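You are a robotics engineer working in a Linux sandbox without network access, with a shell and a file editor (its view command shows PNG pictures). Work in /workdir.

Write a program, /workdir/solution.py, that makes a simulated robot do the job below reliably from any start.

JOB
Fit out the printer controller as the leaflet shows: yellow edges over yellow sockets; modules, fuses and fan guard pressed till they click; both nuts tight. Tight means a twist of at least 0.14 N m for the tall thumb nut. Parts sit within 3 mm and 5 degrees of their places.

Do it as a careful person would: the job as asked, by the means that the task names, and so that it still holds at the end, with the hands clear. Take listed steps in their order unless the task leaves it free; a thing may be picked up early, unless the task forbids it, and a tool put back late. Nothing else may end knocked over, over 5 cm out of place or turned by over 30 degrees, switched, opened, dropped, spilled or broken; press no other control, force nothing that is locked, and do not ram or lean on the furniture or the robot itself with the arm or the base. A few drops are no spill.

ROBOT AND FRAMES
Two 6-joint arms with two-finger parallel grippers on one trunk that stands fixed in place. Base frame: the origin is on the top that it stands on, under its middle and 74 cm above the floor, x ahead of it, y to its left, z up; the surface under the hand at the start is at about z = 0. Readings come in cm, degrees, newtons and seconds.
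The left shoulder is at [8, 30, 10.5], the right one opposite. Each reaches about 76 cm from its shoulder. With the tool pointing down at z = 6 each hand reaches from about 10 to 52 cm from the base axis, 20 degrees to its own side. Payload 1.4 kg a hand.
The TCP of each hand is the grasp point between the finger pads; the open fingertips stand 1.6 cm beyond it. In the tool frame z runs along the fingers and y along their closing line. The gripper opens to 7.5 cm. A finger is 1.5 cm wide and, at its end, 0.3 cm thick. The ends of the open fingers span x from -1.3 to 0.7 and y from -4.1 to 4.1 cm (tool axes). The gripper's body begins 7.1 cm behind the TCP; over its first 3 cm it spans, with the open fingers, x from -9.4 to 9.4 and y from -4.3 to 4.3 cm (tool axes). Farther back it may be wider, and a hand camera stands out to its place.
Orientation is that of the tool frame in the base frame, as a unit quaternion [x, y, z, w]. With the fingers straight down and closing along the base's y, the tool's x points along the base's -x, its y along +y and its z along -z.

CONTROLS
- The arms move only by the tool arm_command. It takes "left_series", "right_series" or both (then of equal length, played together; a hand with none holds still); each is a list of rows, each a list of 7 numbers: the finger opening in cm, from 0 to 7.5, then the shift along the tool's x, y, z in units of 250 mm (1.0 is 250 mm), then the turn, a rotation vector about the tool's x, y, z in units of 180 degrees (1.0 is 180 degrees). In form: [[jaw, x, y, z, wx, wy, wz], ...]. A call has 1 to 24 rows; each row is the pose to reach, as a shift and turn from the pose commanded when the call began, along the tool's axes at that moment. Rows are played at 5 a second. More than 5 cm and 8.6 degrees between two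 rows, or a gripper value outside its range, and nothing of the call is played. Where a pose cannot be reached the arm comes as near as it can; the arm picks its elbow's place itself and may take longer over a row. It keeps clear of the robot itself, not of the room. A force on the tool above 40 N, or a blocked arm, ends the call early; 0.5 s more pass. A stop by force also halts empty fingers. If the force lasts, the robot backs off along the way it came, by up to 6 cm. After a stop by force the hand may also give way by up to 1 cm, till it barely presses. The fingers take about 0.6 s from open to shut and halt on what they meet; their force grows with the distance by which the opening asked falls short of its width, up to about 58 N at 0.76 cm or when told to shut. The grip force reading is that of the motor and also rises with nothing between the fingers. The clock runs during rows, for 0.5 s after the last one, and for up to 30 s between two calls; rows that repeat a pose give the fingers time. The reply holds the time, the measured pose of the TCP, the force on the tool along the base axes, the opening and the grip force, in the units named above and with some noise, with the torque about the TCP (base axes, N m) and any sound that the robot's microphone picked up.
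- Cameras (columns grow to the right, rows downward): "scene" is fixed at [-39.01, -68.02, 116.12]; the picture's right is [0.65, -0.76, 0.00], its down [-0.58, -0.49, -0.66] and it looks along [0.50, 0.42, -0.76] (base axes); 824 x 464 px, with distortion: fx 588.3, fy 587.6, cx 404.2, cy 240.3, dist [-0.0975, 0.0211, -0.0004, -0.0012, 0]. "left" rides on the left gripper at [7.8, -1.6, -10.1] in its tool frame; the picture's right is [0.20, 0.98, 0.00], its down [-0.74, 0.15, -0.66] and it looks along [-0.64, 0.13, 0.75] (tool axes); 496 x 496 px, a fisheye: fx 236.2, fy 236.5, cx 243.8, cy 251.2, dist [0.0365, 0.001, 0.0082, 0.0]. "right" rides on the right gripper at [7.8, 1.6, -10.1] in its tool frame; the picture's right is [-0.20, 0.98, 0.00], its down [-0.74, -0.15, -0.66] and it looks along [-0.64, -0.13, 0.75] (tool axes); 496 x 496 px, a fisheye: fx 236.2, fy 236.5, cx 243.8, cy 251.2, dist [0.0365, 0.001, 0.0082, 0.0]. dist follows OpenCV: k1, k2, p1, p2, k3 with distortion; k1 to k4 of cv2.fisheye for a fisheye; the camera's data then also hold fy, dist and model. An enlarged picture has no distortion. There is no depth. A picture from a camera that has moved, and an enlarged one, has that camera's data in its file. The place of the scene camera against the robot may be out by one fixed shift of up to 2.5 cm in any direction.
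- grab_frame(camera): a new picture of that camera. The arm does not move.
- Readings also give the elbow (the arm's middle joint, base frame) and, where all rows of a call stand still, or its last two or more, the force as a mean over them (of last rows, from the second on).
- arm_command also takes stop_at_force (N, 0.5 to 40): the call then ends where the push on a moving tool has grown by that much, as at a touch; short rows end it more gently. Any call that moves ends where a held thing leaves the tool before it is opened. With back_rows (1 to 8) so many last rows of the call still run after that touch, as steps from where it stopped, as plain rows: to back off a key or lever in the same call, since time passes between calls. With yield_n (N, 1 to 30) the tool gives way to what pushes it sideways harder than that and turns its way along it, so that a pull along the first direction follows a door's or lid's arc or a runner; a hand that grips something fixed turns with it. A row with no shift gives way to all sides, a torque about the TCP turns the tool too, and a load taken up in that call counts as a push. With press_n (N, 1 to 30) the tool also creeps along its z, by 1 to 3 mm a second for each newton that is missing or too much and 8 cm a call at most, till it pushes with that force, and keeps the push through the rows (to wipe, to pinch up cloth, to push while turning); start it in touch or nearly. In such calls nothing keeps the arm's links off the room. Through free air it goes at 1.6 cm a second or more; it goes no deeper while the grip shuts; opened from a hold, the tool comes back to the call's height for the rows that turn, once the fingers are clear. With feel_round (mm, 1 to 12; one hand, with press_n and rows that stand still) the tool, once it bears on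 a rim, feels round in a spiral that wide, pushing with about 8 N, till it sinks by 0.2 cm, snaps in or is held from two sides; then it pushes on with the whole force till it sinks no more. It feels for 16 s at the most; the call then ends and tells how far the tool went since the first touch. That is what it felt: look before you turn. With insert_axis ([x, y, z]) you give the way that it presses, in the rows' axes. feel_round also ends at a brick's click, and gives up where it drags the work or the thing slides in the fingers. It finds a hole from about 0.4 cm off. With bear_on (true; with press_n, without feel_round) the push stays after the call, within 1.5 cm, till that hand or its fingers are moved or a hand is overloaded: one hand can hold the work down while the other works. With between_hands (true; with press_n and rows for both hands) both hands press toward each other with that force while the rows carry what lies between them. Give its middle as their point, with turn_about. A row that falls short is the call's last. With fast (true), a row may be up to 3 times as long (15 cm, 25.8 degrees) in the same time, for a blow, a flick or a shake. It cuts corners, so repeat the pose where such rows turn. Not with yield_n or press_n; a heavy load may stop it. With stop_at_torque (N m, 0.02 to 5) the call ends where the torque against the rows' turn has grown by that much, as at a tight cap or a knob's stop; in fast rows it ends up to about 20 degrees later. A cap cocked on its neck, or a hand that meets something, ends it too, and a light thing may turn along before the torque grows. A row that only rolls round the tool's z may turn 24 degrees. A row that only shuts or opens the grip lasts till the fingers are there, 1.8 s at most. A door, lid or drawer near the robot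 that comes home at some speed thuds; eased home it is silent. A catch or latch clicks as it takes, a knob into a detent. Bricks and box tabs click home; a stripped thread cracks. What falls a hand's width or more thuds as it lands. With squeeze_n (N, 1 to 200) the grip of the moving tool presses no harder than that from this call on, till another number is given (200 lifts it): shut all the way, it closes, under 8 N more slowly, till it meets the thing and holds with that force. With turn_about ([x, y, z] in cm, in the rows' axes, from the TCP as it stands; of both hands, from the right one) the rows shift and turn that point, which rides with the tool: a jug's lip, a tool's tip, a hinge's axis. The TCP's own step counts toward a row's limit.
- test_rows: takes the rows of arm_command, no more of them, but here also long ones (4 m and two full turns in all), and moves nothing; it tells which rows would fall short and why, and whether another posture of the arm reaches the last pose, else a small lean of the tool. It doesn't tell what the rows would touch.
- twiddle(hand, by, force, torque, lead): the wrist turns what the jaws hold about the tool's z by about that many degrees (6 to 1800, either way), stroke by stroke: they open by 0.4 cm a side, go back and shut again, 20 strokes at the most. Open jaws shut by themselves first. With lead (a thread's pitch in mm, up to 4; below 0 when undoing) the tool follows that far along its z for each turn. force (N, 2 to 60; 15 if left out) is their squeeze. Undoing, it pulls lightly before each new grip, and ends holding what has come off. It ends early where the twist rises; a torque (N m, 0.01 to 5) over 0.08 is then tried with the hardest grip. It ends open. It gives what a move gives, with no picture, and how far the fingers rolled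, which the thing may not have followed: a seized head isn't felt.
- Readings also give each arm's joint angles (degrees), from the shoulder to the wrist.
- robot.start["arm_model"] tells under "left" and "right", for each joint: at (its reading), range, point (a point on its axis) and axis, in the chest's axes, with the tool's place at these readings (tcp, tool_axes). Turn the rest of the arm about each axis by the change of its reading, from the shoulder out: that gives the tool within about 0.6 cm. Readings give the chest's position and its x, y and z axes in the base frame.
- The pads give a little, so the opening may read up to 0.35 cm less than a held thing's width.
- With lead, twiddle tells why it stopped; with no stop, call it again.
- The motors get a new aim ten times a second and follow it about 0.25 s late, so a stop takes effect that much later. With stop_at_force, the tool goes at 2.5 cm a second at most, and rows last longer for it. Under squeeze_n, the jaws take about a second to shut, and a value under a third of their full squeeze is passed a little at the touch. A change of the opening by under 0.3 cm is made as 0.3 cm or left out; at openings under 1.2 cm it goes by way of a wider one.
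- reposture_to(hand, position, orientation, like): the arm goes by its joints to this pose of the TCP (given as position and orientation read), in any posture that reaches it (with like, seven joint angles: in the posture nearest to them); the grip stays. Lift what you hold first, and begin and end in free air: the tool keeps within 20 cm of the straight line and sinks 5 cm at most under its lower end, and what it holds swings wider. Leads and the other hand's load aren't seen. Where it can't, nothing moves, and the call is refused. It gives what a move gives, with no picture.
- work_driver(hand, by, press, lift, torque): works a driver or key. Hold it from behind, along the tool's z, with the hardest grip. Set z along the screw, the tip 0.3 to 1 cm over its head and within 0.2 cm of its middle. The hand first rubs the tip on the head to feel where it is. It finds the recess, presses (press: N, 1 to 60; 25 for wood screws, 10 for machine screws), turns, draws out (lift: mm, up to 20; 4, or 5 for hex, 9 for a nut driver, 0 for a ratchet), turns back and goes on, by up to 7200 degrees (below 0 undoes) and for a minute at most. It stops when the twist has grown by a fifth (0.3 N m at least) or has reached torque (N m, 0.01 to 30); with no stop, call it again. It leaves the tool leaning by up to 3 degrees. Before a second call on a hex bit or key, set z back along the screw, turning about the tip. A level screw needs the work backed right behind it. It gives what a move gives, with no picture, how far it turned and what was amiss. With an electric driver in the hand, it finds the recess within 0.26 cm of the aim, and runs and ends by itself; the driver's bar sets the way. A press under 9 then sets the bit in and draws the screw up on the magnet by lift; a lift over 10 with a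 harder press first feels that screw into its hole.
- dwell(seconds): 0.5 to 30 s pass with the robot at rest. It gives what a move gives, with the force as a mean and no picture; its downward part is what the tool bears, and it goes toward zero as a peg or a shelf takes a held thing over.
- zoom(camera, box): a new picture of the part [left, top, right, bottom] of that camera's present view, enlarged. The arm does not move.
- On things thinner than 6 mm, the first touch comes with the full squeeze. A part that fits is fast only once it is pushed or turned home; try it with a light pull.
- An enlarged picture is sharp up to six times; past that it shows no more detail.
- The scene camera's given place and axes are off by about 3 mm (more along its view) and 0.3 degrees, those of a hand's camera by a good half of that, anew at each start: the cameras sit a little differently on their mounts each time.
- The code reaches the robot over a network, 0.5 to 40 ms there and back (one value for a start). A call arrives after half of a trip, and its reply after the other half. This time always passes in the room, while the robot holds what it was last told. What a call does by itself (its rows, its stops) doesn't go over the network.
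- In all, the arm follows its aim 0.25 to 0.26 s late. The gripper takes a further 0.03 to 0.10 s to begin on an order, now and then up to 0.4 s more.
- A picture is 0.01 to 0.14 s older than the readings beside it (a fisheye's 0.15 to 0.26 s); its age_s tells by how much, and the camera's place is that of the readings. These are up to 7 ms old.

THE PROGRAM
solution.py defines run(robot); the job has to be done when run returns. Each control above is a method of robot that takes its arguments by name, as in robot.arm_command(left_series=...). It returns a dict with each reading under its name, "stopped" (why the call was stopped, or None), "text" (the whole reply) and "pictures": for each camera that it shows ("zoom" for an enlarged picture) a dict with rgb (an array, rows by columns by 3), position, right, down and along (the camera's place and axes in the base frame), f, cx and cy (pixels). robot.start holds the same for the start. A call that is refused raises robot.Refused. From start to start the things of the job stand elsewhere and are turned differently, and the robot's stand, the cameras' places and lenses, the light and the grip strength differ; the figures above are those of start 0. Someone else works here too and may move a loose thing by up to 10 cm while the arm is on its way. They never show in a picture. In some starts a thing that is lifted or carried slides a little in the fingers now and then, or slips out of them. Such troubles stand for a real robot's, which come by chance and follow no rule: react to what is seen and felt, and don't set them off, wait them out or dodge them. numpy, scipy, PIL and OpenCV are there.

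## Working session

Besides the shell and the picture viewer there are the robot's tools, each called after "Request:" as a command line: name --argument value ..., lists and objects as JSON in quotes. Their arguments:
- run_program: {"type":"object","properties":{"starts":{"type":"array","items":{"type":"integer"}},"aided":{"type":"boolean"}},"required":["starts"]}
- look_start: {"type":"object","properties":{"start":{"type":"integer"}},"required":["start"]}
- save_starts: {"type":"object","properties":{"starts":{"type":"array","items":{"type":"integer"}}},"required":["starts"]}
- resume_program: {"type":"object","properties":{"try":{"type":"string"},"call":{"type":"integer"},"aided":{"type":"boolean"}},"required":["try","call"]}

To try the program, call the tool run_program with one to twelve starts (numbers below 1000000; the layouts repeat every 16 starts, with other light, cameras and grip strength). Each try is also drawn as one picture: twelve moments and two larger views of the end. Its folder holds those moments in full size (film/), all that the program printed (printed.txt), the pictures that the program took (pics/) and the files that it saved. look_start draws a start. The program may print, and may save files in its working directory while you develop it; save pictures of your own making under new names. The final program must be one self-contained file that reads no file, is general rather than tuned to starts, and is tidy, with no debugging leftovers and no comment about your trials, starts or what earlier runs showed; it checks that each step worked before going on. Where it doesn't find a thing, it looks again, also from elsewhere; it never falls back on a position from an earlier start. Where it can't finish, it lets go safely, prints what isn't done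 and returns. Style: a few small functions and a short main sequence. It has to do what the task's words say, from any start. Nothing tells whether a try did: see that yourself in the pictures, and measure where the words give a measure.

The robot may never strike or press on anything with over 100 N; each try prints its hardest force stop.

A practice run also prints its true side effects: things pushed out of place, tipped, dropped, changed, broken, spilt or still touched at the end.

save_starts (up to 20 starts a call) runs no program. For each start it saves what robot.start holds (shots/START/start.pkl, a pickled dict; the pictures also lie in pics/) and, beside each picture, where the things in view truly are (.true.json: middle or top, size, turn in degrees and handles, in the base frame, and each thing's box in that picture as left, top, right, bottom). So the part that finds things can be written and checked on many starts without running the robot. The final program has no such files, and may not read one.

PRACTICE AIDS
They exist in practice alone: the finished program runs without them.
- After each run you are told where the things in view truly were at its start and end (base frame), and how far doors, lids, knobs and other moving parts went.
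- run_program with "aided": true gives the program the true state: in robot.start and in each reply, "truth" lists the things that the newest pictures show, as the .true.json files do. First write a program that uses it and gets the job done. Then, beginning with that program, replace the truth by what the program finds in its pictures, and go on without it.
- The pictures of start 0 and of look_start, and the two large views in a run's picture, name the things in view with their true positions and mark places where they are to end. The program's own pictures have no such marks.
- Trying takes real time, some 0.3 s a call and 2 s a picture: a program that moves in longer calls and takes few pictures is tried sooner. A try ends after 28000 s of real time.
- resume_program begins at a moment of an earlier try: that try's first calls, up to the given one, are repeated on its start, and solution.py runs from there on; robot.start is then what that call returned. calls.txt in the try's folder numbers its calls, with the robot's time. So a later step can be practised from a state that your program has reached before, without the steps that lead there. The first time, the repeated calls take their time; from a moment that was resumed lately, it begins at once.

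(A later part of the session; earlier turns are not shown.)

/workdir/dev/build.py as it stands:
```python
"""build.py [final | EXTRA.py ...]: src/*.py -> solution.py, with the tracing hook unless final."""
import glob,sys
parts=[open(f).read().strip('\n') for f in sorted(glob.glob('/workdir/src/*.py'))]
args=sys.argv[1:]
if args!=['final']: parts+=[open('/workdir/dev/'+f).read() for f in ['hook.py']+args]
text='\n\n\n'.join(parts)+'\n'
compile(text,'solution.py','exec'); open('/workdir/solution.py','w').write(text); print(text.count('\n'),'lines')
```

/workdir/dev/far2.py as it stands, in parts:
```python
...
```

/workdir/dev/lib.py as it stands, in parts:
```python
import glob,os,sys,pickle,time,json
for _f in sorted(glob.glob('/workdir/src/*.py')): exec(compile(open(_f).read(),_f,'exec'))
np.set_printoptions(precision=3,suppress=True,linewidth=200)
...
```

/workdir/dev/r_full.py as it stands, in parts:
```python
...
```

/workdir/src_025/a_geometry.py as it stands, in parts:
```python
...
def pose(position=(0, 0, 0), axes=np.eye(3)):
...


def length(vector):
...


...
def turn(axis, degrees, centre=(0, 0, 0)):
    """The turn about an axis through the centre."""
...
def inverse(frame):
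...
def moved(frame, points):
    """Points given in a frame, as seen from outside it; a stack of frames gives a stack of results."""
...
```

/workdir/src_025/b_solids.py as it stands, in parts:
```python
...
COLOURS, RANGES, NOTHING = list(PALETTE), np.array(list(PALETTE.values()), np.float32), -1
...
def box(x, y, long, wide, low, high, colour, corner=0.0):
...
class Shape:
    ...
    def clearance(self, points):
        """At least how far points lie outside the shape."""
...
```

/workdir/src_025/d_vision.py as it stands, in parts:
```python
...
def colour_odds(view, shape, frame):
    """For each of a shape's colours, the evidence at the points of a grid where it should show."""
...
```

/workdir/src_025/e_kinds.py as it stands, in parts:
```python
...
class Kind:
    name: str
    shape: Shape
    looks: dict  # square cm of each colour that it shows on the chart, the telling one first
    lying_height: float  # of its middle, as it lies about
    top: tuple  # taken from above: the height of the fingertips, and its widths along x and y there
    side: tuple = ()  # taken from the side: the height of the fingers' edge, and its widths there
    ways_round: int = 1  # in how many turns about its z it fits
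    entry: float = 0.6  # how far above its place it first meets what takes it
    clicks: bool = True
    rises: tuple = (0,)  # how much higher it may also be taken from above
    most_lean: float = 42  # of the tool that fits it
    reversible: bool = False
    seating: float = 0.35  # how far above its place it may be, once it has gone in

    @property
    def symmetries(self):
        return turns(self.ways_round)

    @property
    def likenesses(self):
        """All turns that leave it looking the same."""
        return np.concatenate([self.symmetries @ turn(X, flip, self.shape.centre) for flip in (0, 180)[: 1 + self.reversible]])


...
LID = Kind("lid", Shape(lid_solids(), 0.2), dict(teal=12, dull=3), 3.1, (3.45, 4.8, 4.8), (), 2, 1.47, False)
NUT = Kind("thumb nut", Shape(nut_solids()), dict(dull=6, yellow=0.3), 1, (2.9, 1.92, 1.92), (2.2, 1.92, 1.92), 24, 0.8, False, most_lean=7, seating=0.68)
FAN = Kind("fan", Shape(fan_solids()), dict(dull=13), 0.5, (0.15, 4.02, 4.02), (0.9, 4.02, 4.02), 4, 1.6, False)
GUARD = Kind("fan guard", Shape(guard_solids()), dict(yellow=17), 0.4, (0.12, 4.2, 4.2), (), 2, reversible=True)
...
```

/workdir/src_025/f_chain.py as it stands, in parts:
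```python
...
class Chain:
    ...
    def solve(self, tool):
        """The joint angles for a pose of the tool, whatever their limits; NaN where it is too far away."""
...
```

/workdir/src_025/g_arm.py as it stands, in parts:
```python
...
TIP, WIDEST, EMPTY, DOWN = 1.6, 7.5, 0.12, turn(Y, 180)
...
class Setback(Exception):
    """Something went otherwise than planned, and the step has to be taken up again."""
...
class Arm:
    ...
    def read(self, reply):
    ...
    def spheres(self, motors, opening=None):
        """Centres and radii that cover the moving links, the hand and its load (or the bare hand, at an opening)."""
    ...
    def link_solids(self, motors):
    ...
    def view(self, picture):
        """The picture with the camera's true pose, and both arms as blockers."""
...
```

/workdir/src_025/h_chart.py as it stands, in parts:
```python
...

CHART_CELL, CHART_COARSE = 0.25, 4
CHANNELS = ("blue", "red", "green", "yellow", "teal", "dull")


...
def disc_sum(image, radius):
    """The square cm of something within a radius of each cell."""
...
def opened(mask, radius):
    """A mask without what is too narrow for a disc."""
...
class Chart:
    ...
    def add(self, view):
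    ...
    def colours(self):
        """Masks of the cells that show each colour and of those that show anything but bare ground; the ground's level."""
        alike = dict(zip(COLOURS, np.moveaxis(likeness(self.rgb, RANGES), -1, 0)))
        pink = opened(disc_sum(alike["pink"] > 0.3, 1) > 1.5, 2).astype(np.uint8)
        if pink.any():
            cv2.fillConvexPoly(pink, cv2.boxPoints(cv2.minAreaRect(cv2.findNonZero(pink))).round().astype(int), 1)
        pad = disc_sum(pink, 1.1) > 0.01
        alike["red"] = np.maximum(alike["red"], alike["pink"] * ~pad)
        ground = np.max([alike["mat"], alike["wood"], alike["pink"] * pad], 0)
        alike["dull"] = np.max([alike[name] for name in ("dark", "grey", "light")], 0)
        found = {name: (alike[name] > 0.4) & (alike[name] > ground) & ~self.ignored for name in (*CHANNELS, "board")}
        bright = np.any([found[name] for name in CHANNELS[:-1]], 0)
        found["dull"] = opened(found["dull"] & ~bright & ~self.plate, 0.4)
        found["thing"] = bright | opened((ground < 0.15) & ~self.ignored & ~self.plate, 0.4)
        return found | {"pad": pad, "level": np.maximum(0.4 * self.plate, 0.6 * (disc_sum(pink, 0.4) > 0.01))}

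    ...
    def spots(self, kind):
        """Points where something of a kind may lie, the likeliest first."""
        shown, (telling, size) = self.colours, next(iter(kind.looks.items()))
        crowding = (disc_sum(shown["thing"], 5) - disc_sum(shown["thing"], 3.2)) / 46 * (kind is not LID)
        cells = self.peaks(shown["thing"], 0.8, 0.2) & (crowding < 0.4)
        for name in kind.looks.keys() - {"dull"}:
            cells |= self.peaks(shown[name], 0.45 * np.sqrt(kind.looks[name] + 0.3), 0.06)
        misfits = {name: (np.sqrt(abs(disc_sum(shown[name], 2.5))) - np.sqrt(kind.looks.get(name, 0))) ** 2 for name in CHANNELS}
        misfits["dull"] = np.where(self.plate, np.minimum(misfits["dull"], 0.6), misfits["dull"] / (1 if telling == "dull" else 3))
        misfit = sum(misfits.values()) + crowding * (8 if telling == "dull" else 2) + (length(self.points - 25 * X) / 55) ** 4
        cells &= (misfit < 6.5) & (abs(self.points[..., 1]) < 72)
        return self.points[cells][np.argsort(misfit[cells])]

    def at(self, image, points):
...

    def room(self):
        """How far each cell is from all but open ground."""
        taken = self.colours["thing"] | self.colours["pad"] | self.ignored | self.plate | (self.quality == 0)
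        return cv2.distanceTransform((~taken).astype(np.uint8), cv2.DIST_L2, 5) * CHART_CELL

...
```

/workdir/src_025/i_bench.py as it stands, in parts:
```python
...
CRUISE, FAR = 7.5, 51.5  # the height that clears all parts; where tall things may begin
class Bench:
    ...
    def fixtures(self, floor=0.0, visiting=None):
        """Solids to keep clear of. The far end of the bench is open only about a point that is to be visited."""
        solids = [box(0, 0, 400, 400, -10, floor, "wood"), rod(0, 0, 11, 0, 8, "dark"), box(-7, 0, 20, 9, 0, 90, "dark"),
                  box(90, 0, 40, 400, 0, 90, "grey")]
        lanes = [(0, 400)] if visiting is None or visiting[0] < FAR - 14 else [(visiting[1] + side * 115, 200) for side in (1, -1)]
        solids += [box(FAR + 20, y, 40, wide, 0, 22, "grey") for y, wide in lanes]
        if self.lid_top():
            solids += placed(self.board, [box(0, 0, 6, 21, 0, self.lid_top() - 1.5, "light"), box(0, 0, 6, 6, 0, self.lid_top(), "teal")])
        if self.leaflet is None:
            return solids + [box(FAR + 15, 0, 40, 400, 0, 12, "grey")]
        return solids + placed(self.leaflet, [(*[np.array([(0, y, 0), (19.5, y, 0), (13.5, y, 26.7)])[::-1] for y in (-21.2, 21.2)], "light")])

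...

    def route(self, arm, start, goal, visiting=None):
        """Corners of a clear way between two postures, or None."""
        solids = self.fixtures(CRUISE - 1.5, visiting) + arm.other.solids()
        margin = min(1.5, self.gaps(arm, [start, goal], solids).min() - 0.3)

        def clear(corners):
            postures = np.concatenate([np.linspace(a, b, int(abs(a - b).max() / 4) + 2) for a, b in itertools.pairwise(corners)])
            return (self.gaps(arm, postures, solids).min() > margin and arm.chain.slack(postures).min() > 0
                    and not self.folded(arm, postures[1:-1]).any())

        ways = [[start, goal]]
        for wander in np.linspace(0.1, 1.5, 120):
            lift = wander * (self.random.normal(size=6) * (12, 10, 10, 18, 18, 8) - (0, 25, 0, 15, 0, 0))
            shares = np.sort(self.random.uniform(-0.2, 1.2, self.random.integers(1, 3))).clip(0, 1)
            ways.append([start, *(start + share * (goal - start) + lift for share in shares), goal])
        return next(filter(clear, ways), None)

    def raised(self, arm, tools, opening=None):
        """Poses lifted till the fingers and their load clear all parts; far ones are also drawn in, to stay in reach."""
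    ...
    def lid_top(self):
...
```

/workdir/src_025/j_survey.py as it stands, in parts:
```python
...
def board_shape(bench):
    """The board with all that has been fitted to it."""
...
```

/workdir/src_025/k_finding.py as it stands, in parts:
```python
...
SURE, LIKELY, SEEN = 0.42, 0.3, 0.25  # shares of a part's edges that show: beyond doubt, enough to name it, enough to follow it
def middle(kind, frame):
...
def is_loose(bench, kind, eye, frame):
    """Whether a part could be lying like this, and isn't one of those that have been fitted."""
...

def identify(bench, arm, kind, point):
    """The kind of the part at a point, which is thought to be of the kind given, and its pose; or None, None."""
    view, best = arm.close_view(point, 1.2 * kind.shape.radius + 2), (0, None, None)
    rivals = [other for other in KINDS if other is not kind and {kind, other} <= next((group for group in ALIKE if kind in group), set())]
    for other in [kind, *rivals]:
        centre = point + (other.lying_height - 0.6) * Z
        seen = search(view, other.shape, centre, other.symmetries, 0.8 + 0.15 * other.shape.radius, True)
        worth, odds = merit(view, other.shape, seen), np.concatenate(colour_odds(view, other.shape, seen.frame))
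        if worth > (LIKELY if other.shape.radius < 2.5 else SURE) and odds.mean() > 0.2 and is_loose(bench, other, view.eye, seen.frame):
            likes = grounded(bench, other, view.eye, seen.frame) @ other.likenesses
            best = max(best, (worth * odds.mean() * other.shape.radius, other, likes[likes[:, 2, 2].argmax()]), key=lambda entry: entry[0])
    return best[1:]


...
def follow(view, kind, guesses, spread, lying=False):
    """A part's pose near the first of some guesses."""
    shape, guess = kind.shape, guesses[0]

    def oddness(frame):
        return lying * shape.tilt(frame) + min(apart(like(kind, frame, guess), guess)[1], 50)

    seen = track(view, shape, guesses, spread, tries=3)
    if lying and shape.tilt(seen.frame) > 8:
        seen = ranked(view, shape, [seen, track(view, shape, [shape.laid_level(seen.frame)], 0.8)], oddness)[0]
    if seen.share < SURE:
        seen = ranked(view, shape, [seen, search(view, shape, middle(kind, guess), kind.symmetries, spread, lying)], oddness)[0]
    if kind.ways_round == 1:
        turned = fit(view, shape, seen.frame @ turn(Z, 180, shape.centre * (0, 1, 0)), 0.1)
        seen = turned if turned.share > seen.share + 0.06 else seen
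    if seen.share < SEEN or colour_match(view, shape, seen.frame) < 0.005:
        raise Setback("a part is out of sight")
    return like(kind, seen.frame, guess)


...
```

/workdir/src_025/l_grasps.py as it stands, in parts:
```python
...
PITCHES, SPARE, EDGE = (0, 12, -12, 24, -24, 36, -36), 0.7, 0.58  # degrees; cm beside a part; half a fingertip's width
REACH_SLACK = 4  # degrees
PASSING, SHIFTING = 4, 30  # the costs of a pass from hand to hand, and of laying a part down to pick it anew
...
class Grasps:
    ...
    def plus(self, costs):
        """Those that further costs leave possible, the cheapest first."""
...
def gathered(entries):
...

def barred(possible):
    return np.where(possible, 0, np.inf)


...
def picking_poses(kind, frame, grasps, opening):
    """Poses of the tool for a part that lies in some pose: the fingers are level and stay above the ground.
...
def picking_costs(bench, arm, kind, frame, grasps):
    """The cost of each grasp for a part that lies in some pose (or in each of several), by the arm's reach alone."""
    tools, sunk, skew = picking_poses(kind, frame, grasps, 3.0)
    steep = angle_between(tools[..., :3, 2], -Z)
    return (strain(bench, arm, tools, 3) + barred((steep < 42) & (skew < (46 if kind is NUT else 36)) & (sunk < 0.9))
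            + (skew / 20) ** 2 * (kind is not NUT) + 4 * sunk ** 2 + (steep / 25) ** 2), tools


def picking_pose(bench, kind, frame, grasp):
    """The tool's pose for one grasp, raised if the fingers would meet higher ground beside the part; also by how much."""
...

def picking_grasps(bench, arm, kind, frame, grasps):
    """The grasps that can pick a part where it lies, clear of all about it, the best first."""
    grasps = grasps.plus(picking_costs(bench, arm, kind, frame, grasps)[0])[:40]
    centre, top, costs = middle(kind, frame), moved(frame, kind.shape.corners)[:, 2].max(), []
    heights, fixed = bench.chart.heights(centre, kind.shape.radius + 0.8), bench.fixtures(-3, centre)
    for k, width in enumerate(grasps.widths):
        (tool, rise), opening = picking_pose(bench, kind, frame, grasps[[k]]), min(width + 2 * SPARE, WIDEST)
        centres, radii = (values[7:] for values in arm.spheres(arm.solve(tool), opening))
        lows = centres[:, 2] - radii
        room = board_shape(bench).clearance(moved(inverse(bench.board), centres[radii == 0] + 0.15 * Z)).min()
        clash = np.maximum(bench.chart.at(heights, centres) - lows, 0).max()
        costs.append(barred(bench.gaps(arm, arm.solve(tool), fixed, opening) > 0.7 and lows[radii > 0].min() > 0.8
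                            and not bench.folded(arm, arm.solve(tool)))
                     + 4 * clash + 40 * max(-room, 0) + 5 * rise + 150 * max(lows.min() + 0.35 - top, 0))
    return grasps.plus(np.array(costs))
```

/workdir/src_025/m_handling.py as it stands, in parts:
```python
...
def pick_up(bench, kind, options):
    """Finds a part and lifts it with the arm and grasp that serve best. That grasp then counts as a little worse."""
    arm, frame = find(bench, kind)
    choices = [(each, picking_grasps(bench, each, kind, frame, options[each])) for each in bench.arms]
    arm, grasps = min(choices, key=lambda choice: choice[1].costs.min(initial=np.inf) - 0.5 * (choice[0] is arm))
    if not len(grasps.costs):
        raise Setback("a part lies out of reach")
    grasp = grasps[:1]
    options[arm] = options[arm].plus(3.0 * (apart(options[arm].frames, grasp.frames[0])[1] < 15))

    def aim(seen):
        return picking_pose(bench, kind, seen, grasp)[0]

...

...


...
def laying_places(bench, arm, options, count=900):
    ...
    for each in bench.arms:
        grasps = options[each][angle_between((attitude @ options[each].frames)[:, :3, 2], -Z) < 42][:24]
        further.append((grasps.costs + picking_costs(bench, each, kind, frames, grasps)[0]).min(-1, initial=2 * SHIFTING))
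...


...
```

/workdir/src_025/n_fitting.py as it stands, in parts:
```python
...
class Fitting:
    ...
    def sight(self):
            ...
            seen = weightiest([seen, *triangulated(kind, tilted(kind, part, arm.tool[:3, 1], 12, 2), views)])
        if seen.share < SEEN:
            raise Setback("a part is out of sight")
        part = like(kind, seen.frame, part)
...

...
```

```bash
cd /workdir; cat src/g_arm.py src/f_chain.py src/a_geometry.py
```

```text
# ---------------------------------------------------------------- an arm with its hand and camera

TIP, WIDEST, EMPTY, DOWN = 1.6, 7.5, 0.12, turn(Y, 180)
ROW_UNITS = np.repeat([25, np.pi], 3)
LAG = np.array([0.15, 0.22, 0.12, 0.42, 0.4, 0.48])  # degrees that friction keeps each joint behind its command
FINGER = [(-5.6, -7.0, 0.62, 0.39, 2.59), (-0.97, -2.8, 0.57, 0.07, 0.74), (TIP, -0.58, 0.58, 0.0, 0.3)]  # z, x range, y range


class Setback(Exception):
    """Something went otherwise than planned, and the step has to be taken up again."""


class DeadEnd(Exception):
    """The job can't be taken any further."""


class Stopped(Setback):
    """A move was ended early by what the hand met."""


class NoWay(Setback):
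    """A move can't be made, and so it wasn't begun."""


@functools.cache
def fingers(gap, spacing=0.5):
    solids = []
    for side in (1, -1):
        rings = [box((x0 + x1) / 2, side * (gap + y0 + y1) / 2, x1 - x0, y1 - y0, z, z, "dark")[0] for z, x0, x1, y0, y1 in FINGER]
        solids += [(low, high, "dark") for low, high in itertools.pairwise(rings)]
    return Shape(solids, spacing)


@functools.cache
def finger_points(gap):
    """Points along the fingers' edges, as spheres of no radius."""
    shape = fingers(gap, 0.7)
    points = np.unique(np.concatenate([shape.corners, shape.points]).round(2), axis=0)
    return np.pad(points[(points[:, 2] > -2.5) | (np.arange(len(points)) % 3 == 0) | (points[:, 0] < -6.9)], ((0, 0), (0, 1)))


def palm(camera):
    """Lines with a radius that enclose the hand behind its fingers, in the tool's frame."""
    lines = [((-4.4, 0, -16), (-4.4, 0, -10), 4), ((-7.3, -3, -7.8), (-7.3, 3, -7.8), 2.4), ((-1.5, -3, -7.8), (-1.5, 3, -7.8), 2.4),
             ((1, 0, -12), camera - 2 * Z, 1.6), (camera, camera + (1, 0, -2), 2.3)]
    return [(np.array(start), np.array(end), radius) for start, end, radius in lines]


def beads(start, end, radius):
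    """Spheres along a line, as rows of centre and radius."""
    return np.linspace((*start, radius), (*end, radius), int(length(end - start) / radius) + 2)


def camera_of(picture):
    return frame_along(picture["along"], picture["right"], picture["position"])


def gain_of(picture):
    """The factors that give the mat its usual colour."""
    rgb = picture["rgb"].reshape(-1, 3) / 255
    mat = rgb[(rgb[:, 2] > 1.3 * rgb[:, 0]) & (rgb[:, 2] > 0.1)]
    return MAT / np.median(mat, 0) if len(mat) > 500 else np.ones(3)


class Arm:
    """Its joints are off their readings by offsets, and its base by a shift; every pose here is meant to be a true one."""

    def __init__(self, robot, side):
        self.robot, self.side, self.other = robot, side, None
        self.chain = Chain(robot.start["arm_model"][side], np.round(robot.start["chest position"], 1))
        picture = robot.start["pictures"][side]
        self.gain, self.offsets, self.shift = gain_of(picture), np.zeros(6), np.zeros(3)
        self.mount = self.stated_mount = inverse(self.chain.rest_tool) @ camera_of(picture)
        self.lens = View(picture, self.gain, np.eye(4))
        self.read(robot.start)
        self.opening, self.load, self.held = WIDEST, None, None
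        self.lead, self.clicked = np.zeros(6), False
        self.limbs, self.sightings = self.measure_limbs(), []
        self.palm_spheres = np.concatenate([beads(*line) for line in palm(self.mount[:3, 3])])
        self.palm_solids = [bar(*line) for line in palm(self.mount[:3, 3])]

    def measure_limbs(self):
        """Lines with a radius that enclose the links behind the hand: (link, start, end, radius) in the rest posture."""
        base, shoulder, elbow, pitch, yaw, _ = self.chain.points
        return [(0, base * (1, 1, 0), shoulder, 5), (1, shoulder, elbow, 4.5), (2, elbow + 3 * Z, pitch, 5.5), (3, pitch, yaw, 4),
                (4, yaw, self.chain.wrist, 4)]

    def hand_spheres(self, opening):
        return np.concatenate([self.palm_spheres, finger_points(round(opening, 1))])

    def hand_solids(self, opening):
        return self.palm_solids + fingers(round(opening, 1)).solids

    def read(self, reply):
        axes = Rotation.from_quat(reply[f"{self.side}_orientation"]).as_matrix()
        self.reading, self.gap = pose(reply[f"{self.side}_position"], axes), reply[f"{self.side}_finger_gap"]
        self.motors = self.motors_for(self.reading, np.array(reply[f"{self.side}_joint angles"])[JOINTS])
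        self.force = np.array(reply[f"{self.side}_contact_force"])

    def motors_for(self, reading, roughly):
        motors = self.chain.solve(reading)
        return motors if abs(motors - roughly).max() < 2 else roughly

    @property
    def tool(self):
        return self.tool_at(self.motors)

    def motions(self, motors):
        return [pose(self.shift) @ motion for motion in self.chain.motions(motors + self.offsets)]

    def tool_at(self, motors):
        return self.motions(motors)[-1] @ self.chain.rest_tool

    def solve(self, tool):
        return self.chain.solve(pose(-self.shift) @ tool) - self.offsets

    def slack(self, tool):
        """Degrees that the joints have to spare at a pose, a nearly straight elbow counting as a limit."""
        motors = self.solve(tool)
        return np.minimum(self.chain.slack(motors), np.nan_to_num(motors[..., 2], nan=-180) - 12)

    def spheres(self, motors, opening=None):
        """Centres and radii that cover the moving links, the hand and its load (or the bare hand, at an opening)."""
        motions = self.motions(motors)
        groups = [(motions[link], beads(*line)) for link, *line in self.limbs[1:]]
        groups.append((motions[-1] @ self.chain.rest_tool, self.hand_spheres(opening or self.width)))
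        if self.load and not opening:
            points = self.load.shape.points[:: len(self.load.shape.points) // 60]
            groups.append((groups[-1][0] @ self.held, np.pad(points, ((0, 0), (0, 1)))))
        return (np.concatenate([moved(frame, spheres[:, :3]) for frame, spheres in groups], -2),
                np.concatenate([spheres[:, 3] for _, spheres in groups]))

    @property
    def width(self):
        return self.gap if self.load else self.opening

    def link_solids(self, motors):
        motions = self.motions(motors)
        return [bar(*moved(motions[link], [start, end]), radius) for link, start, end, radius in self.limbs]

    def bare_solids(self):
        return self.link_solids(self.motors) + placed(self.tool, self.hand_solids(self.width))

    def solids(self):
        return self.bare_solids() + (placed(self.part, [self.load.shape.bounds]) if self.load else [])

    @property
    def part(self):
        """The pose of the load."""
        return self.tool @ self.held

    def call(self, control, **arguments):
        try:
            reply = getattr(self.robot, control)(**arguments)
        except self.robot.Refused as refusal:
            raise NoWay(str(refusal)) from None
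        self.read(reply)
        self.other.read(reply)
        self.clicked |= any(sound in reply["text"].partition("heard:")[2] for sound in ("snap", "click"))
        return reply

    def command(self, rows, **options):
        """Plays some rows; gives the reason if they were stopped."""
        reply = self.call("arm_command", **{f"{self.side}_series": [[self.opening, *row] for row in rows]}, **options)
        if self.load and self.gap < EMPTY:
            raise Setback("a part has slipped out")
        return reply["stopped"]

    def play(self, postures, **options):
        """Takes the motors through some postures. At the end each is led on by as much as friction holds it back,
        and the arm comes to rest."""
        reached = self.motors
        for posture in postures:
            reached = posture - np.clip(posture - reached, -LAG, LAG)
        aim = postures[-1] + LAG * np.clip((postures[-1] - reached) / 0.15, -1, 1)
        readings, base = self.chain.tool(np.array([*postures] + [aim] * 5)), self.chain.tool(self.motors + self.lead)
        for chunk in np.array_split(readings, (len(readings) + 23) // 24):
            stopped = self.command((to_twist(inverse(base) @ chunk) / ROW_UNITS).tolist(), **options)
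            base, self.lead = chunk[-1], np.clip(aim - self.motors, -LAG - 0.05, LAG + 0.05) * (not stopped)
            if stopped:
                raise Stopped(stopped)

    def steps(self, corners, step=4.3):
        """Postures along straight joint moves, as far apart as two rows may be."""
        fine = np.concatenate([np.linspace(start, end, 60) for start, end in itertools.pairwise(corners)])
        distances, angles = apart(self.chain.tool(fine[:-1]), self.chain.tool(fine[1:]))
        progress = np.r_[0, np.cumsum(np.maximum(distances / step, angles / 7.2))]
        marks = np.linspace(0, progress[-1], int(progress[-1]) + 2)[1:]
        return np.column_stack([np.interp(marks, progress, joint) for joint in fine.T])

    def line(self, start, end):
        """Postures for a straight move of the tool, or None if it can't be made."""
        tools = np.array([between(start, end, share) for share in np.linspace(0, 1, 6)[1:]])
        return list(self.solve(tools)) if self.chain.slack(self.solve(tools)).min() > 0.5 else None

    def slide(self, tool, step=2.5, **options):
        line = self.line(self.tool, tool)
        if line is None:
            raise NoWay("the arm can't make a move")
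        self.play(self.steps([self.motors, *line], step), **options)

    def settle(self, tool, within=0.1, tries=3, point=TIP * Z):
        """Slides to a pose, and again while friction leaves a point of the tool short of it. Where the hand comes down
        on something, it stays there and eases off."""
        free = self.force
        for _ in range(tries):
            self.slide(tool, 1.0)
            if (free - self.force) @ tool[:3, 2] > 9:
                return self.press(tool[:3, 2], 1, 4)
            if length(moved(self.tool, point) - moved(tool, point)) < within:
                return

    def back_off(self, distance):
        """Draws the hand back along its fingers, or as much of the way as it can."""
        for share in (1, 0.7, 0.4):
            with contextlib.suppress(NoWay):
                return self.slide(self.tool @ pose(-share * distance * Z))

    def grip(self, opening):
        """Opens or shuts the fingers, and waits till they have come to rest."""
        self.opening = float(np.clip(opening, 0, WIDEST))
        for _ in range(4):
            before = self.gap
            self.command([[0] * 6] * 2)
            if min(abs(self.gap - before), abs(self.gap - self.opening)) < 0.08:
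                return

    def press(self, way, force, rows=6, **options):
        """Presses in a direction of the base frame."""
        self.command([[0] * 6] * rows, press_n=force, insert_axis=(way @ self.tool[:3, :3]).tolist(), **options)

    def view(self, picture):
        """The picture with the camera's true pose, and both arms as blockers."""
        self.motors = self.motors_for(camera_of(picture) @ inverse(self.stated_mount), self.motors)
        own = fingers(round(self.gap, 1)).solids + [box(-4, 0, 10, 11, -20, -5.4, "dark")]
        arms = Shape(self.other.bare_solids() + self.link_solids(self.motors)[:2], 99)
        return View(picture, self.gain, self.tool @ self.mount, [(Shape(own, 99), self.tool), (arms, np.eye(4))])

    def wide_view(self):
        return self.view(self.robot.grab_frame(camera=self.side)["pictures"][self.side])

    def close_view(self, point, radius):
        local, size = moved(inverse(self.tool @ self.mount), point), len(self.lens.rgb)
        half = np.clip(self.lens.focal * np.arctan(radius / length(local)), size / 12, size / 2.5)
        middle = np.clip(self.lens.project(local), half, size - half)
        box_ = [int(edge) for edge in (*(middle - half), *(middle + half))]
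        return self.view(self.robot.zoom(camera=self.side, box=box_)["pictures"]["zoom"])

    def find_fingers(self):
        """Corrects the camera's mount by where the fingers show."""
        view = self.close_view(moved(self.tool, -Z), 6)
        view.blockers = []
        seen = fit(view, fingers(round(self.gap, 2), 0.1), self.tool, 0.3, (0.15, 0.01))
        if seen.share > 0.15 and apart(seen.frame, self.tool)[0] < 0.5:
            self.mount = inverse(seen.frame) @ view.camera
# ---------------------------------------------------------------- the chain of an arm's joints

JOINTS = [0, 1, 3, 4, 5, 6]


class Chain:
    """Kinematics of one arm: an upright axis, three parallel ones and a wrist of two that cross."""

    def __init__(self, model, chest):
        self.rest, self.limits = np.array(model["at"])[JOINTS], np.array(model["range"])[JOINTS]
        self.points, self.axes = np.array(model["point"])[JOINTS] + chest, unit(np.array(model["axis"])[JOINTS])
        self.rest_tool = frame_along(model["tool_axes"][2], model["tool_axes"][0], np.add(model["tcp"], chest))
        self.wrist = self.points[5] + self.axes[5] * ((self.points[4] - self.points[5]) @ self.axes[5])

    def motions(self, joints):
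        """How each link has moved from the rest posture."""
        changes = np.moveaxis(joints - self.rest, -1, 0)
        return list(itertools.accumulate(map(turn, self.axes, changes, self.points), np.matmul))

    def tool(self, joints):
        return self.motions(joints)[-1] @ self.rest_tool

    def solve(self, tool):
        """The joint angles for a pose of the tool, whatever their limits; NaN where it is too far away."""
        (base, shoulder, elbow, pitch), (upright, level) = self.points[:4], self.axes[:2]
        motion, pointing = tool @ inverse(self.rest_tool), self.axes[5]
        first = swing(upright, self.wrist - base, moved(motion, self.wrist) - base)
        motion = turn(upright, -first, base) @ motion
        aim = motion[..., :3, :3] @ pointing
        lean = swing(level, pointing, aim)
        fifth = swing(self.axes[4], pointing, (turn(level, -lean) @ motion)[..., :3, :3] @ pointing)
        reach = moved(motion, self.wrist) - moved(turn(level, lean), self.wrist - pitch) - shoulder
        upper, lower = elbow - shoulder, pitch - elbow
        cosine = (length(reach) ** 2 - upper @ upper - lower @ lower) / (2 * length(upper) * length(lower))
        third = np.degrees(np.arccos(np.where(abs(cosine) < 1, cosine, np.nan))) - swing(level, upper, lower)
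        second = swing(level, upper + moved(turn(level, third), lower), reach)
        rolled = (turn(self.axes[4], -fifth) @ turn(level, -lean) @ motion)[..., :3, :3] @ level
        changes = np.stack([first, second, third, lean - second - third, fifth, swing(pointing, level, rolled)], -1)
        return (self.rest + changes + 180) % 360 - 180

    def roll(self, joints):
        """The last joint's angle, counted about the tool's z."""
        return joints[..., 5] * np.sign(self.axes[5] @ self.rest_tool[:3, 2])

    def slack(self, joints):
        """Degrees left to the nearest joint limit."""
        return np.nan_to_num(np.minimum(joints - self.limits[:, 0], self.limits[:, 1] - joints).min(-1), nan=-180)
import contextlib
import functools
import itertools
from dataclasses import dataclass

import cv2
import numpy as np
from scipy.optimize import least_squares
from scipy.spatial import ConvexHull
from scipy.spatial.transform import Rotation

# ---------------------------------------------------------------- poses (4 x 4, or stacks of them; cm, degrees)

X, Y, Z = np.eye(3)


def pose(position=(0, 0, 0), axes=np.eye(3)):
    position, axes = np.asarray(position, float), np.asarray(axes, float)
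    result = np.zeros(np.broadcast_shapes(position.shape[:-1], axes.shape[:-2]) + (4, 4))
    result[..., :3, :3], result[..., :3, 3], result[..., 3, 3] = axes, position, 1
    return result


def length(vector):
    return np.linalg.norm(vector, axis=-1)


def unit(vector):
    return np.asarray(vector, float) / np.maximum(length(vector), 1e-12)[..., None]


def turn(axis, degrees, centre=(0, 0, 0)):
    """The turn about an axis through the centre."""
    x, y, z = unit(axis)
    cross, angle = np.array([[0, -z, y], [z, 0, -x], [-y, x, 0]]), np.radians(degrees)[..., None, None]
    axes = np.eye(3) + np.sin(angle) * cross + (1 - np.cos(angle)) * (cross @ cross)
    return pose(centre - axes @ np.asarray(centre, float), axes)


def inverse(frame):
    axes = np.swapaxes(frame[..., :3, :3], -1, -2)
    return pose(-(axes @ frame[..., :3, 3:])[..., 0], axes)


def moved(frame, points):
    """Points given in a frame, as seen from outside it; a stack of frames gives a stack of results."""
    points = np.asarray(points, float)
    origin = frame[..., :3, 3] if points.ndim == 1 else frame[..., None, :3, 3]
    return points @ np.swapaxes(frame[..., :3, :3], -1, -2) + origin


def from_twist(twist):
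    """The pose for a shift and a rotation vector in radians."""
    return pose(twist[:3], cv2.Rodrigues(np.array(twist[3:], float))[0])


def to_twist(frame):
    return np.concatenate([frame[..., :3, 3], Rotation.from_matrix(frame[..., :3, :3]).as_rotvec()], -1)


def apart(first, second):
    """Distance and angle between two poses."""
    twist = to_twist(inverse(first) @ second)
    return length(twist[..., :3]), np.degrees(length(twist[..., 3:]))


def between(first, second, share):
    return first @ from_twist(share * to_twist(inverse(first) @ second))


def angle_between(first, second):
    return np.degrees(np.arccos(np.clip((unit(first) * unit(second)).sum(-1), -1, 1)))


def swing(axis, first, second):
    """The angle about the axis that takes the first direction towards the second."""
    flat = (first * second).sum(-1) - (first @ axis) * (second @ axis)
    return np.degrees(np.arctan2(np.cross(first, second) @ axis, flat))


def turn_onto(first, second, centre):
    """The least turn about a centre that takes one direction to another."""
    return turn(np.cross(first, second), angle_between(first, second), centre)


def frame_along(z_axis, x_hint, position=(0, 0, 0)):
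    y_axis = unit(np.cross(z_axis, x_hint))
    z_axis = np.broadcast_to(unit(z_axis), y_axis.shape)
    return pose(position, np.stack([np.cross(y_axis, z_axis), y_axis, z_axis], -1))
```

```bash
cd /workdir/dev; cat > ed.py <<'EOF'
def _p(f): return '/workdir/src/'+f+('' if f.endswith('.py') else '.py')
def sub(f,a,b,n=1):
    s=open(_p(f)).read(); assert s.count(a)>=1,(f,a); assert n==0 or s.count(a)==n,(f,a,s.count(a)); open(_p(f),'w').write(s.replace(a,b))
def cut(f,a,b,new):
    s=open(_p(f)).read(); i=s.index(a); j=s.index(b,i) if b else len(s); open(_p(f),'w').write(s[:i]+new+s[j:])
EOF
grep -n "def colour_odds" -A22 ../src/d_vision.py; grep -n "def merit" -A10 ../src/d_vision.py; grep -n "FAR\|folded" ../src/*.py | cut -c1-150; cat ../src/j_survey.py
```

```text
189:def colour_odds(view, shape, frame):
190-    """For each of a shape's colours, the evidence at the points of a grid where it should show."""
191-    centre = moved(frame, shape.centre)
192-    points = moved(pose(centre) @ view.facing(centre), grid(36, shape.radius / 18))
193-    hit = shape.cast(moved(inverse(frame), view.eye), (points - view.eye).reshape(-1, 3) @ frame[:3, :3])[1]
194-    odds = evidence(view.sample(view.pixels(points), 2)).reshape(len(hit), -1)
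195-    hit[~view.shows(points).ravel()] = NOTHING
196-    return [odds[hit == colour, colour] for colour in np.unique(shape.colours)]
197-
198-
199-def colour_match(view, shape, frame):
200-    return sum(map(np.sum, colour_odds(view, shape, frame))) / 3000
201-
202-
203-def merit(view, shape, sighting):
204-    """A sighting's share of edges, less where one of the shape's colours fails to show."""
205-    return sighting.share + 0.1 * min([0.5] + [odds.mean() for odds in colour_odds(view, shape, sighting.frame) if len(odds) > 12])
206-
207-
208-def ranked(view, shape, sightings, oddness):
209-    """The sightings by how much of the picture they explain, the best first. Oddness gives the degrees by which a pose
210-    is otherwise than expected."""
211-    most = max(sighting.count for sighting in sightings) + 1
203:def merit(view, shape, sighting):
204-    """A sighting's share of edges, less where one of the shape's colours fails to show."""
205-    return sighting.share + 0.1 * min([0.5] + [odds.mean() for odds in colour_odds(view, shape, sighting.frame) if len(odds) > 12])
206-
207-
208-def ranked(view, shape, sightings, oddness):
209-    """The sightings by how much of the picture they explain, the best first. Oddness gives the degrees by which a pose
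210-    is otherwise than expected."""
211-    most = max(sighting.count for sighting in sightings) + 1
212-    return sorted(sightings, key=lambda s: oddness(s.frame) / 300 - s.weight / most - colour_match(view, shape, s.frame))
213-
../src/i_bench.py:3:CRUISE, FAR = 7.5, 51.5  # the height that clears all parts; where tall things may begin
../src/i_bench.py:30:        lanes = [(0, 400)] if visiting is None or visiting[0] < FAR - 14 else [(visiting[1] + side * 115, 200) for side in (1, -1
../src/i_bench.py:31:        solids += [box(FAR + 20, y, 40, wide, 0, 22, "grey") for y, wide in lanes]
../src/i_bench.py:35:            return solids + [box(FAR + 15, 0, 40, 400, 0, 12, "grey")]
../src/i_bench.py:43:    def folded(self, arm, postures):
../src/i_bench.py:57:                    and not self.folded(arm, postures[1:-1]).any())
../src/i_bench.py:111:        return tools[:600][(self.gaps(arm, postures[:600], solids) > 1.5) & ~self.folded(arm, postures[:600])]
../src/j_survey.py:73:    green = disc_sum(bench.chart.colours["board"] & (bench.chart.points[..., 0] < FAR - 5), 8)
../src/l_grasps.py:162:                            and not bench.folded(arm, arm.solve(tool)))
../src/m_handling.py:101:        if (bench.gaps(giver, giving, fixed + taker.link_solids(taking[0])) > 1 and not bench.folded(giver, giving)
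../src/m_handling.py:102:                and bench.gaps(taker, taking, fixed + giver.link_solids(giving), 3).min() > 1 and not bench.folded(taker, tak
../src/m_handling.py:149:             + barred((bench.gaps(arm, arm.solve(tools), bench.fixtures(-1.5)) > 0.5) & ~bench.folded(arm, arm.solve(tools)))
# ---------------------------------------------------------------- getting to know the bench

JOINT_PLAY, OFFSET_SPREAD = (0.12, 0.12, 0.12, 0.2, 0.2, 0.2), (0.45, 0.55, 0.3, 3, 1.5, 2.5)  # degrees


def board_shape(bench):
    """The board with all that has been fitted to it."""
    return board_with(tuple(bench.fitted))


@functools.cache
def board_with(steps):
    solids = [solid for kind, place in steps for solid in placed(pose(place), kind.shape.solids)]
    return Shape(BOARD.solids + solids, 0.15)


def calibrate(bench, arm, sighting, focus):
    """Takes a sighting of the board in, and finds the board's pose and the arms' errors that explain all so far."""
    seen = inverse(arm.tool) @ sighting.frame @ pose(focus)
    play = to_twist(inverse(arm.tool @ seen) @ arm.tool_at(arm.motors + np.diag(JOINT_PLAY)) @ seen)
    noise = np.linalg.cholesky(play.T @ play + np.diag(np.repeat([0.05, 0.003], 3) ** 2))
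    arm.sightings.append((arm.motors, seen, pose(focus), np.linalg.inv(noise)))

    def misses(values):
        bench.board, result = pose((*values[:2], 0)) @ turn(Z, values[2]), []
        for each, errors in zip(bench.arms, values[3:].reshape(2, 9)):
            each.offsets, each.shift = errors[:6], errors[6:]
            result += [each.offsets / OFFSET_SPREAD, (each.tool_at(each.chain.rest) - each.chain.rest_tool)[:3, 3] / 0.22]
            if each.sightings:
                motors, sights, foci, weights = map(np.array, zip(*each.sightings))
                result += list((weights @ to_twist(inverse(bench.board @ foci) @ each.tool_at(motors) @ sights)[..., None])[..., 0])
        return np.concatenate(result)

    board = sighting.frame if bench.board is None else bench.board
    start = np.r_[board[:2, 3], swing(Z, X, board[:3, 0]), np.ravel([(*each.offsets, *each.shift) for each in bench.arms])]
    misses(least_squares(misses, start + 1e-3, loss="soft_l1", f_scale=2, xtol=1e-4).x)


def sweep(bench, until=lambda: False):
    """Takes wide pictures, each from where it shows the most that is still unseen, till the chart is whole."""
    chart = bench.chart
    points, unseen = chart.points[::12, ::12], lambda: (chart.quality[::12, ::12] < 1) & ~chart.ignored[::12, ::12]
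    for arm in bench.arms:
        bench.park(arm.other)
        distance, rival = (length(points[..., :2] - each.chain.points[0, :2]) for each in (arm, arm.other))
        own = (distance < rival + 8) & (distance > 9) & (distance < 66)
        for _ in range(6):
            wanted = points[own & unseen()]
            if until() or len(wanted) < 12:
                break
            tools = bench.viewpoints(arm, wanted, (26, 44))
            cameras = tools @ arm.mount
            local = unit(moved(inverse(cameras), wanted))
            shown = (local[..., 2] > 0.58) & (local[..., 1] < 0.4 * abs(local[..., 0]) - 0.2)
            gains = (shown & (sight_quality(cameras[:, None, :3, 3], wanted) > 1.1)).sum(1)
            if gains.max(initial=0) < 8:
                break
            bench.go_to_best(arm, tools, -gains / (6 + bench.effort(arm, tools)))
            chart.add(bench_view(bench, arm))


def bench_view(bench, arm):
    """A wide picture, less what the leaflet and the hands' loads hide."""
    view = arm.wide_view()
    if bench.leaflet is not None:
        view.blockers.append((LEAFLET, bench.leaflet))
    view.blockers += [(each.load.shape, each.part) for each in bench.arms if each.load]
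    return view


def rough_board(bench):
    """The middle of the greenest patch of the chart, if that can be the circuit board."""
    green = disc_sum(bench.chart.colours["board"] & (bench.chart.points[..., 0] < FAR - 5), 8)
    return bench.chart.points[green > 0.97 * green.max()].mean(0) if green.max() > 30 else None


def sight_board(bench, arm, centre):
    view = arm.close_view(centre, 16)
    guesses = pose((*centre[:2], 0)) @ turns(36) if bench.board is None else [bench.board]
    seen = track(view, BOARD, guesses, 7, leeway=(3, 8), tries=4)
    starts = [seen.frame @ nudge for nudge in (np.eye(4), pose(0.5 * Y), pose(-0.5 * Y))]
    seen = max((fit(view, BOARD, start, 0.3, (1, 4)) for start in starts), key=lambda sighting: sighting.weight)
    if seen.share > 0.4:
        calibrate(bench, arm, seen, (0, 0, PCB_TOP))
    return seen.share > 0.4


def study_board(bench, arm, centre, views=4):
    """Looks at the board in postures that differ as much as may be."""
    bench.park(arm.other)
    postures, good = [], 0
    while good < views and len(postures) < 3 * views:
        centre = centre if bench.board is None else bench.board[:3, 3]
        tools = bench.viewpoints(arm, centre, (22, 36))
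        novelty = np.min([length(arm.solve(tools) - earlier) for earlier in postures] + [np.full(len(tools), 90)], 0)
        bench.go_to_best(arm, tools, bench.effort(arm, tools) - novelty / 18)
        postures.append(arm.motors)
        good += sight_board(bench, arm, centre)
    if good < 2:
        raise Setback("the board can't be made out")


def find_leaflet(bench):
    """It stands somewhere behind the board."""
    centre = moved(bench.board, (25, 0, 10))
    arm = bench.nearest(centre)
    bench.park(arm.other)
    for _ in range(4):
        eyes = (20, centre[1], 38) + bench.random.normal(size=(3000, 3)) * (5, 10, 4)
        tools = frame_along(centre - eyes, bench.random.normal(size=(3000, 3)), eyes) @ turn(X, -28) @ inverse(arm.mount)
        tools = tools[(arm.slack(tools) > 5) & (length(eyes - centre) > 42)]
        tools = tools[bench.gaps(arm, arm.solve(tools), bench.fixtures(CRUISE) + arm.other.solids()) > 2]
        bench.go_to_best(arm, tools, bench.effort(arm, tools))
        view = arm.close_view(centre, 40)
        guesses = pose(centre - LEAFLET.centre * (1, 0, 0) - centre[2] * Z) @ turn(Z, np.arange(-12, 13, 4))
        seen = fit(view, LEAFLET, track(view, LEAFLET, guesses, 16, leeway=(8, 10), tries=3).frame, 1.5, (8, 10))
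        if seen.share > 0.35 and abs(seen.frame[2, 3]) < 2 and angle_between(seen.frame[:3, 2], Z) < 8:
            bench.leaflet = pose((*seen.frame[:2, 3], 0)) @ turn(Z, swing(Z, Y, seen.frame[:3, 1]))
            return


def chart_anew(bench):
    bench.chart, bench.notes = Chart(), []
    bench.chart.mark(bench.board, bench.leaflet)
    sweep(bench)


def first_look(bench, pictures):
    for arm in bench.arms:
        bench.chart.add(arm.view(pictures[arm.side]))
        arm.find_fingers()


def get_bearings(bench):
    if rough_board(bench) is None:
        sweep(bench, lambda: rough_board(bench) is not None)
    centre = rough_board(bench)
    if centre is None:
        raise Setback("the board isn't to be seen")
    for arm in (bench.nearest(centre), bench.nearest(centre).other):
        study_board(bench, arm, centre)
    find_leaflet(bench)
    chart_anew(bench)
```

```bash
cd /workdir/dev; python - <<'EOF'
from ed import *
# 1 clarity
sub('e_kinds','''    seating: float = 0.35  # how far above its place it may be, once it has gone in
''','''    seating: float = 0.35  # how far above its place it may be, once it has gone in
    clarity: float = 1  # how well its edges show
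''')
sub('e_kinds','0.8, False, most_lean=7, seating=0.68)','0.8, False,\n           most_lean=7, seating=0.68, clarity=0.65)')
sub('k_finding','    if seen.share < SURE:\n        seen = ranked','    if seen.share < SURE * kind.clarity:\n        seen = ranked')
sub('k_finding','    if seen.share < SEEN or colour_match','    if seen.share < SEEN * kind.clarity or colour_match')
sub('n_fitting','        if seen.share < SEEN:\n            raise Setback("a part is out of sight")','        if seen.share < SEEN * kind.clarity:\n            raise Setback("a part is out of sight")')
# 2 telling colour
sub('k_finding','''def identify(bench''','''def shows_its_colour(view, kind, frame):
    odds = dict(zip(np.array(COLOURS)[np.unique(kind.shape.colours)], colour_odds(view, kind.shape, frame)))
    telling = odds.get(next(iter(kind.looks)))
    return telling is None or telling.sum() > 0.7 * max(len(telling), 12)


def identify(bench''')
sub('k_finding','''        if worth > (LIKELY if other.shape.radius < 2.5 else SURE) and odds.mean() > 0.2 and is_loose(bench, other, view.eye, seen.frame):
''','''        if (worth > (LIKELY if other.shape.radius < 2.5 else SURE) and odds.mean() > 0.2 and shows_its_colour(view, other, seen.frame)
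                and is_loose(bench, other, view.eye, seen.frame)):
''')
# 3 carton
sub('i_bench','CRUISE, FAR = 7.5, 51.5  # the height that clears all parts; where tall things may begin','CRUISE = 7.5  # the height that clears all parts')
sub('h_chart','CHART_CELL, CHART_COARSE = 0.25, 4\n','CHART_CELL, CHART_COARSE = 0.25, 4\nFAR = 51.5  # where tall things may begin\n')
sub('h_chart','''        return found | {"pad"''','''        bulky = opened((disc_sum(found["thing"], 1.5) > 2.5) | (self.quality == 0) & ~self.ignored, 3)
        found["tall"] = bulky & (self.points[..., 0] > FAR) & (disc_sum(found["teal"], 14) < 4)
        return found | {"pad"''')
sub('h_chart','''        cells &= (misfit < 6.5) & (abs(self.points[..., 1]) < 72)
''','''        cells &= (misfit < 6.5) & (abs(self.points[..., 1]) < 72) & (disc_sum(shown["tall"], 2) < 0.1)
''')
sub('h_chart','''    def room(self):''','''    def lane(self, y):
        """How far the far end of the bench is free of tall things, to either side of a y."""
        ys = self.points[0, :, 1]
        shut = np.r_[ys[0], ys[(self.colours["tall"] & (self.points[..., 0] < 63)).any(0)], ys[-1]]
        return np.array([shut[shut <= y].max(initial=ys[0]), shut[shut >= y].min(initial=ys[-1])])

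    def room(self):''')
cut('i_bench','        lanes = [(0, 400)]','        if self.lid_top():','''        lane = (0, 0) if visiting is None or visiting[0] < FAR - 14 else self.chart.lane(visiting[1])
        solids += [box(FAR + 20, y, 40, 200, 0, 22, "grey") for y in np.add(lane, (-100, 100))]
''')
cut('i_bench','    def folded(self','    def route(','''    def own_room(self, arm, postures):
        """How far the hand stays from its own base and upper arm."""
        centres, radii = arm.spheres(np.asarray(postures))
        own = np.concatenate([centres[..., :5, :], np.broadcast_to(arm.limbs[0][1], centres[..., :1, :].shape)], -2)
        return (length(centres[..., 19:, None, :] - own[..., None, :, :]) - radii[19:, None]).min((-1, -2)) - 6

    def folded(self, arm, postures):
        return self.own_room(arm, postures) < 0

''')
# 4 hard picks
sub('l_grasps','REACH_SLACK = 4  # degrees','REACH_SLACK, STEEPEST = 4, 44  # degrees: left to each joint; of a hand\'s lean over the bench')
sub('l_grasps','(steep < 42)','(steep < STEEPEST)')
sub('m_handling','-Z) < 42]','-Z) < STEEPEST]')
sub('l_grasps','''def barred(possible):''','''def shifting_grasps(bench, kind, frame):
    """Nips from all sides, which only serve to get a part out of a corner."""
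    corners, centre = moved(frame, kind.shape.corners), middle(kind, frame)
    entries = []
    for yaw, lean in itertools.product(np.arange(0, 360, 15) + bench.random.uniform(0, 15), np.linspace(-43, 43, 9)):
        height = max(centre[2] - 0.4, corners[:, 2].min()) + EDGE * abs(np.sin(np.radians(lean)))
        tool = pose((*centre[:2], height)) @ turn(Z, yaw) @ DOWN @ turn(Y, lean) @ pose(-TIP * Z)
        closing, sizes = abs(tool[:3, 1] @ frame[:3, :3]), kind.shape.sizes
        if kind is NUT:
            closing = np.array([length(closing[:2]), 0, closing[2]])
        askew, width = np.degrees(np.arccos(min(closing.max(), 1))), (sizes[closing.argmax()] + np.ptp(corners @ tool[:3, 1])) / 2
        entries.append((inverse(frame) @ tool, width, SHIFTING + 6 + (askew / 12) ** 2 + bench.random.uniform(0, 2)))
    return gathered(entries)


def barred(possible):''')
cut('l_grasps','def picking_grasps(',None,'''def reaching_costs(bench, arm, tools, opening):
    """The cost of poses, and of those above them, by how near they take the arm to the fixtures and to the robot itself."""
    postures = arm.solve(np.stack([tools, bench.raised(arm, tools @ pose(-3 * Z), opening)]))
    fixed = bench.fixtures(-9, tools[0, :3, 3]) + arm.other.link_solids(arm.other.motors)[:1]
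    gaps, room = bench.gaps(arm, postures, fixed, opening).min(0), bench.own_room(arm, postures).min(0)
    return barred((gaps > 0.6) & (room > 0)) + 3 * np.maximum(3 - gaps, 0) + 1.5 * np.maximum(3 - room, 0)


def picking_grasps(bench, arm, kind, frame, grasps):
    """The grasps that can pick a part where it lies, clear of all about it, the best first."""
    grasps = grasps.plus(picking_costs(bench, arm, kind, frame, grasps)[0])
    if not len(grasps.costs):
        return grasps
    grasps = grasps.plus(reaching_costs(bench, arm, picking_poses(kind, frame, grasps, 3.0)[0], min(grasps.widths.max() + 2 * SPARE, WIDEST)))[:30]
    centre, top, costs = middle(kind, frame), moved(frame, kind.shape.corners)[:, 2].max(), []
    heights = bench.chart.heights(centre, kind.shape.radius + 0.8)
    for k, width in enumerate(grasps.widths):
        (tool, rise), opening = picking_pose(bench, kind, frame, grasps[[k]]), min(width + 2 * SPARE, WIDEST)
        centres, radii = (values[7:] for values in arm.spheres(arm.solve(tool), opening))
        lows = centres[:, 2] - radii
        room = board_shape(bench).clearance(moved(inverse(bench.board), centres[radii == 0] + 0.15 * Z)).min()
        clash = np.maximum(bench.chart.at(heights, centres) - lows, 0).max()
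        costs.append(barred(lows[radii > 0].min() > 0.8) + 4 * clash + 40 * max(-room, 0) + 5 * rise + 150 * max(lows.min() + 0.35 - top, 0))
    return grasps.plus(np.array(costs))
''')
sub('m_handling','picking_grasps(bench, each, kind, frame, options[each])) for each in bench.arms]\n    arm, grasps','picking_grasps(bench, each, kind, frame, options[each] + shifting_grasps(bench, kind, frame))) for each in bench.arms]\n    arm, grasps')
EOF
cd /workdir; python dev/build.py r_full.py; cd dev; export OMP_NUM_THREADS=1 OPENBLAS_NUM_THREADS=1; python far2.py
```

```text
2224 lines
025_start18 feed driver [58.54 19.1   0.78] lane [-70.    57.25]
  left 9 0.9s
    cost 40.3 w 2.50 steep 32 tip z 0.69 slack 13 gap 3.0 own 23.5 [ -3.  52.  64.  54.  58. 105.] closing [-0.17  0.15 -0.97]
    cost 41.4 w 2.50 steep 43 tip z 0.77 slack 35 gap 3.4 own 24.1 [  2.  50.  59.  53.  49. -67.] closing [ 0.17 -0.15  0.97]
    cost 42.9 w 2.44 steep 43 tip z 0.77 slack 52 gap 2.6 own 24.4 [  3.  41.  77.  33.  54. -48.] closing [-0.09 -0.15  0.99]
    cost 43.7 w 2.30 steep 36 tip z 0.68 slack 41 gap 1.1 own 24.4 [  6.  47.  64.  47.  59. -54.] closing [-0.   -0.15  0.99]
  right 0 0.8s
025_start22 relay [59.48 56.38  0.91] lane [-50.5   73.75]
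  left 1 0.5s
    cost 45.4 w 2.43 steep 43 tip z 0.91 slack 18 gap 1.2 own 25.9 [-34.  67.  30.  58.  54. -52.] closing [ 0.07  0.02 -1.  ]
  right 0 0.8s
025_start26 red fuse [59.87 26.76  0.15] lane [-60.75  68.75]
  left 2 0.9s
    cost 54.6 w 2.20 steep 32 tip z 0.20 slack 16 gap 1.4 own 23.4 [-11.  52.  66.  52.  57. 102.] closing [ 0.02 -0.64  0.77]
    cost 58.7 w 2.20 steep 43 tip z 0.29 slack 38 gap 0.9 own 24.1 [ -6.  50.  61.  50.  48. -69.] closing [-0.02  0.64 -0.77]
  right 0 0.9s
025_start31 thumb nut [ 13.81 -25.23   1.02] lane [-74.    41.25]
  left 0 0.8s
  right 3 0.5s
    cost 49.8 w 3.97 steep 32 tip z 0.93 slack 24 gap 3.8 own 0.2 [-12.   1. 143.  64.  76.  24.] closing [ 0.3   0.29 -0.91]
    cost 55.0 w 3.88 steep 21 tip z 0.83 slack 25 gap 3.6 own 0.0 [  1.  -8. 144.  63.  81.  25.] closing [ 0.46  0.45 -0.77]
    cost 56.4 w 3.88 steep 32 tip z 0.93 slack 22 gap 3.0 own 0.1 [ -2.   5. 139.  66.  78.  20.] closing [ 0.46  0.45 -0.77]
```

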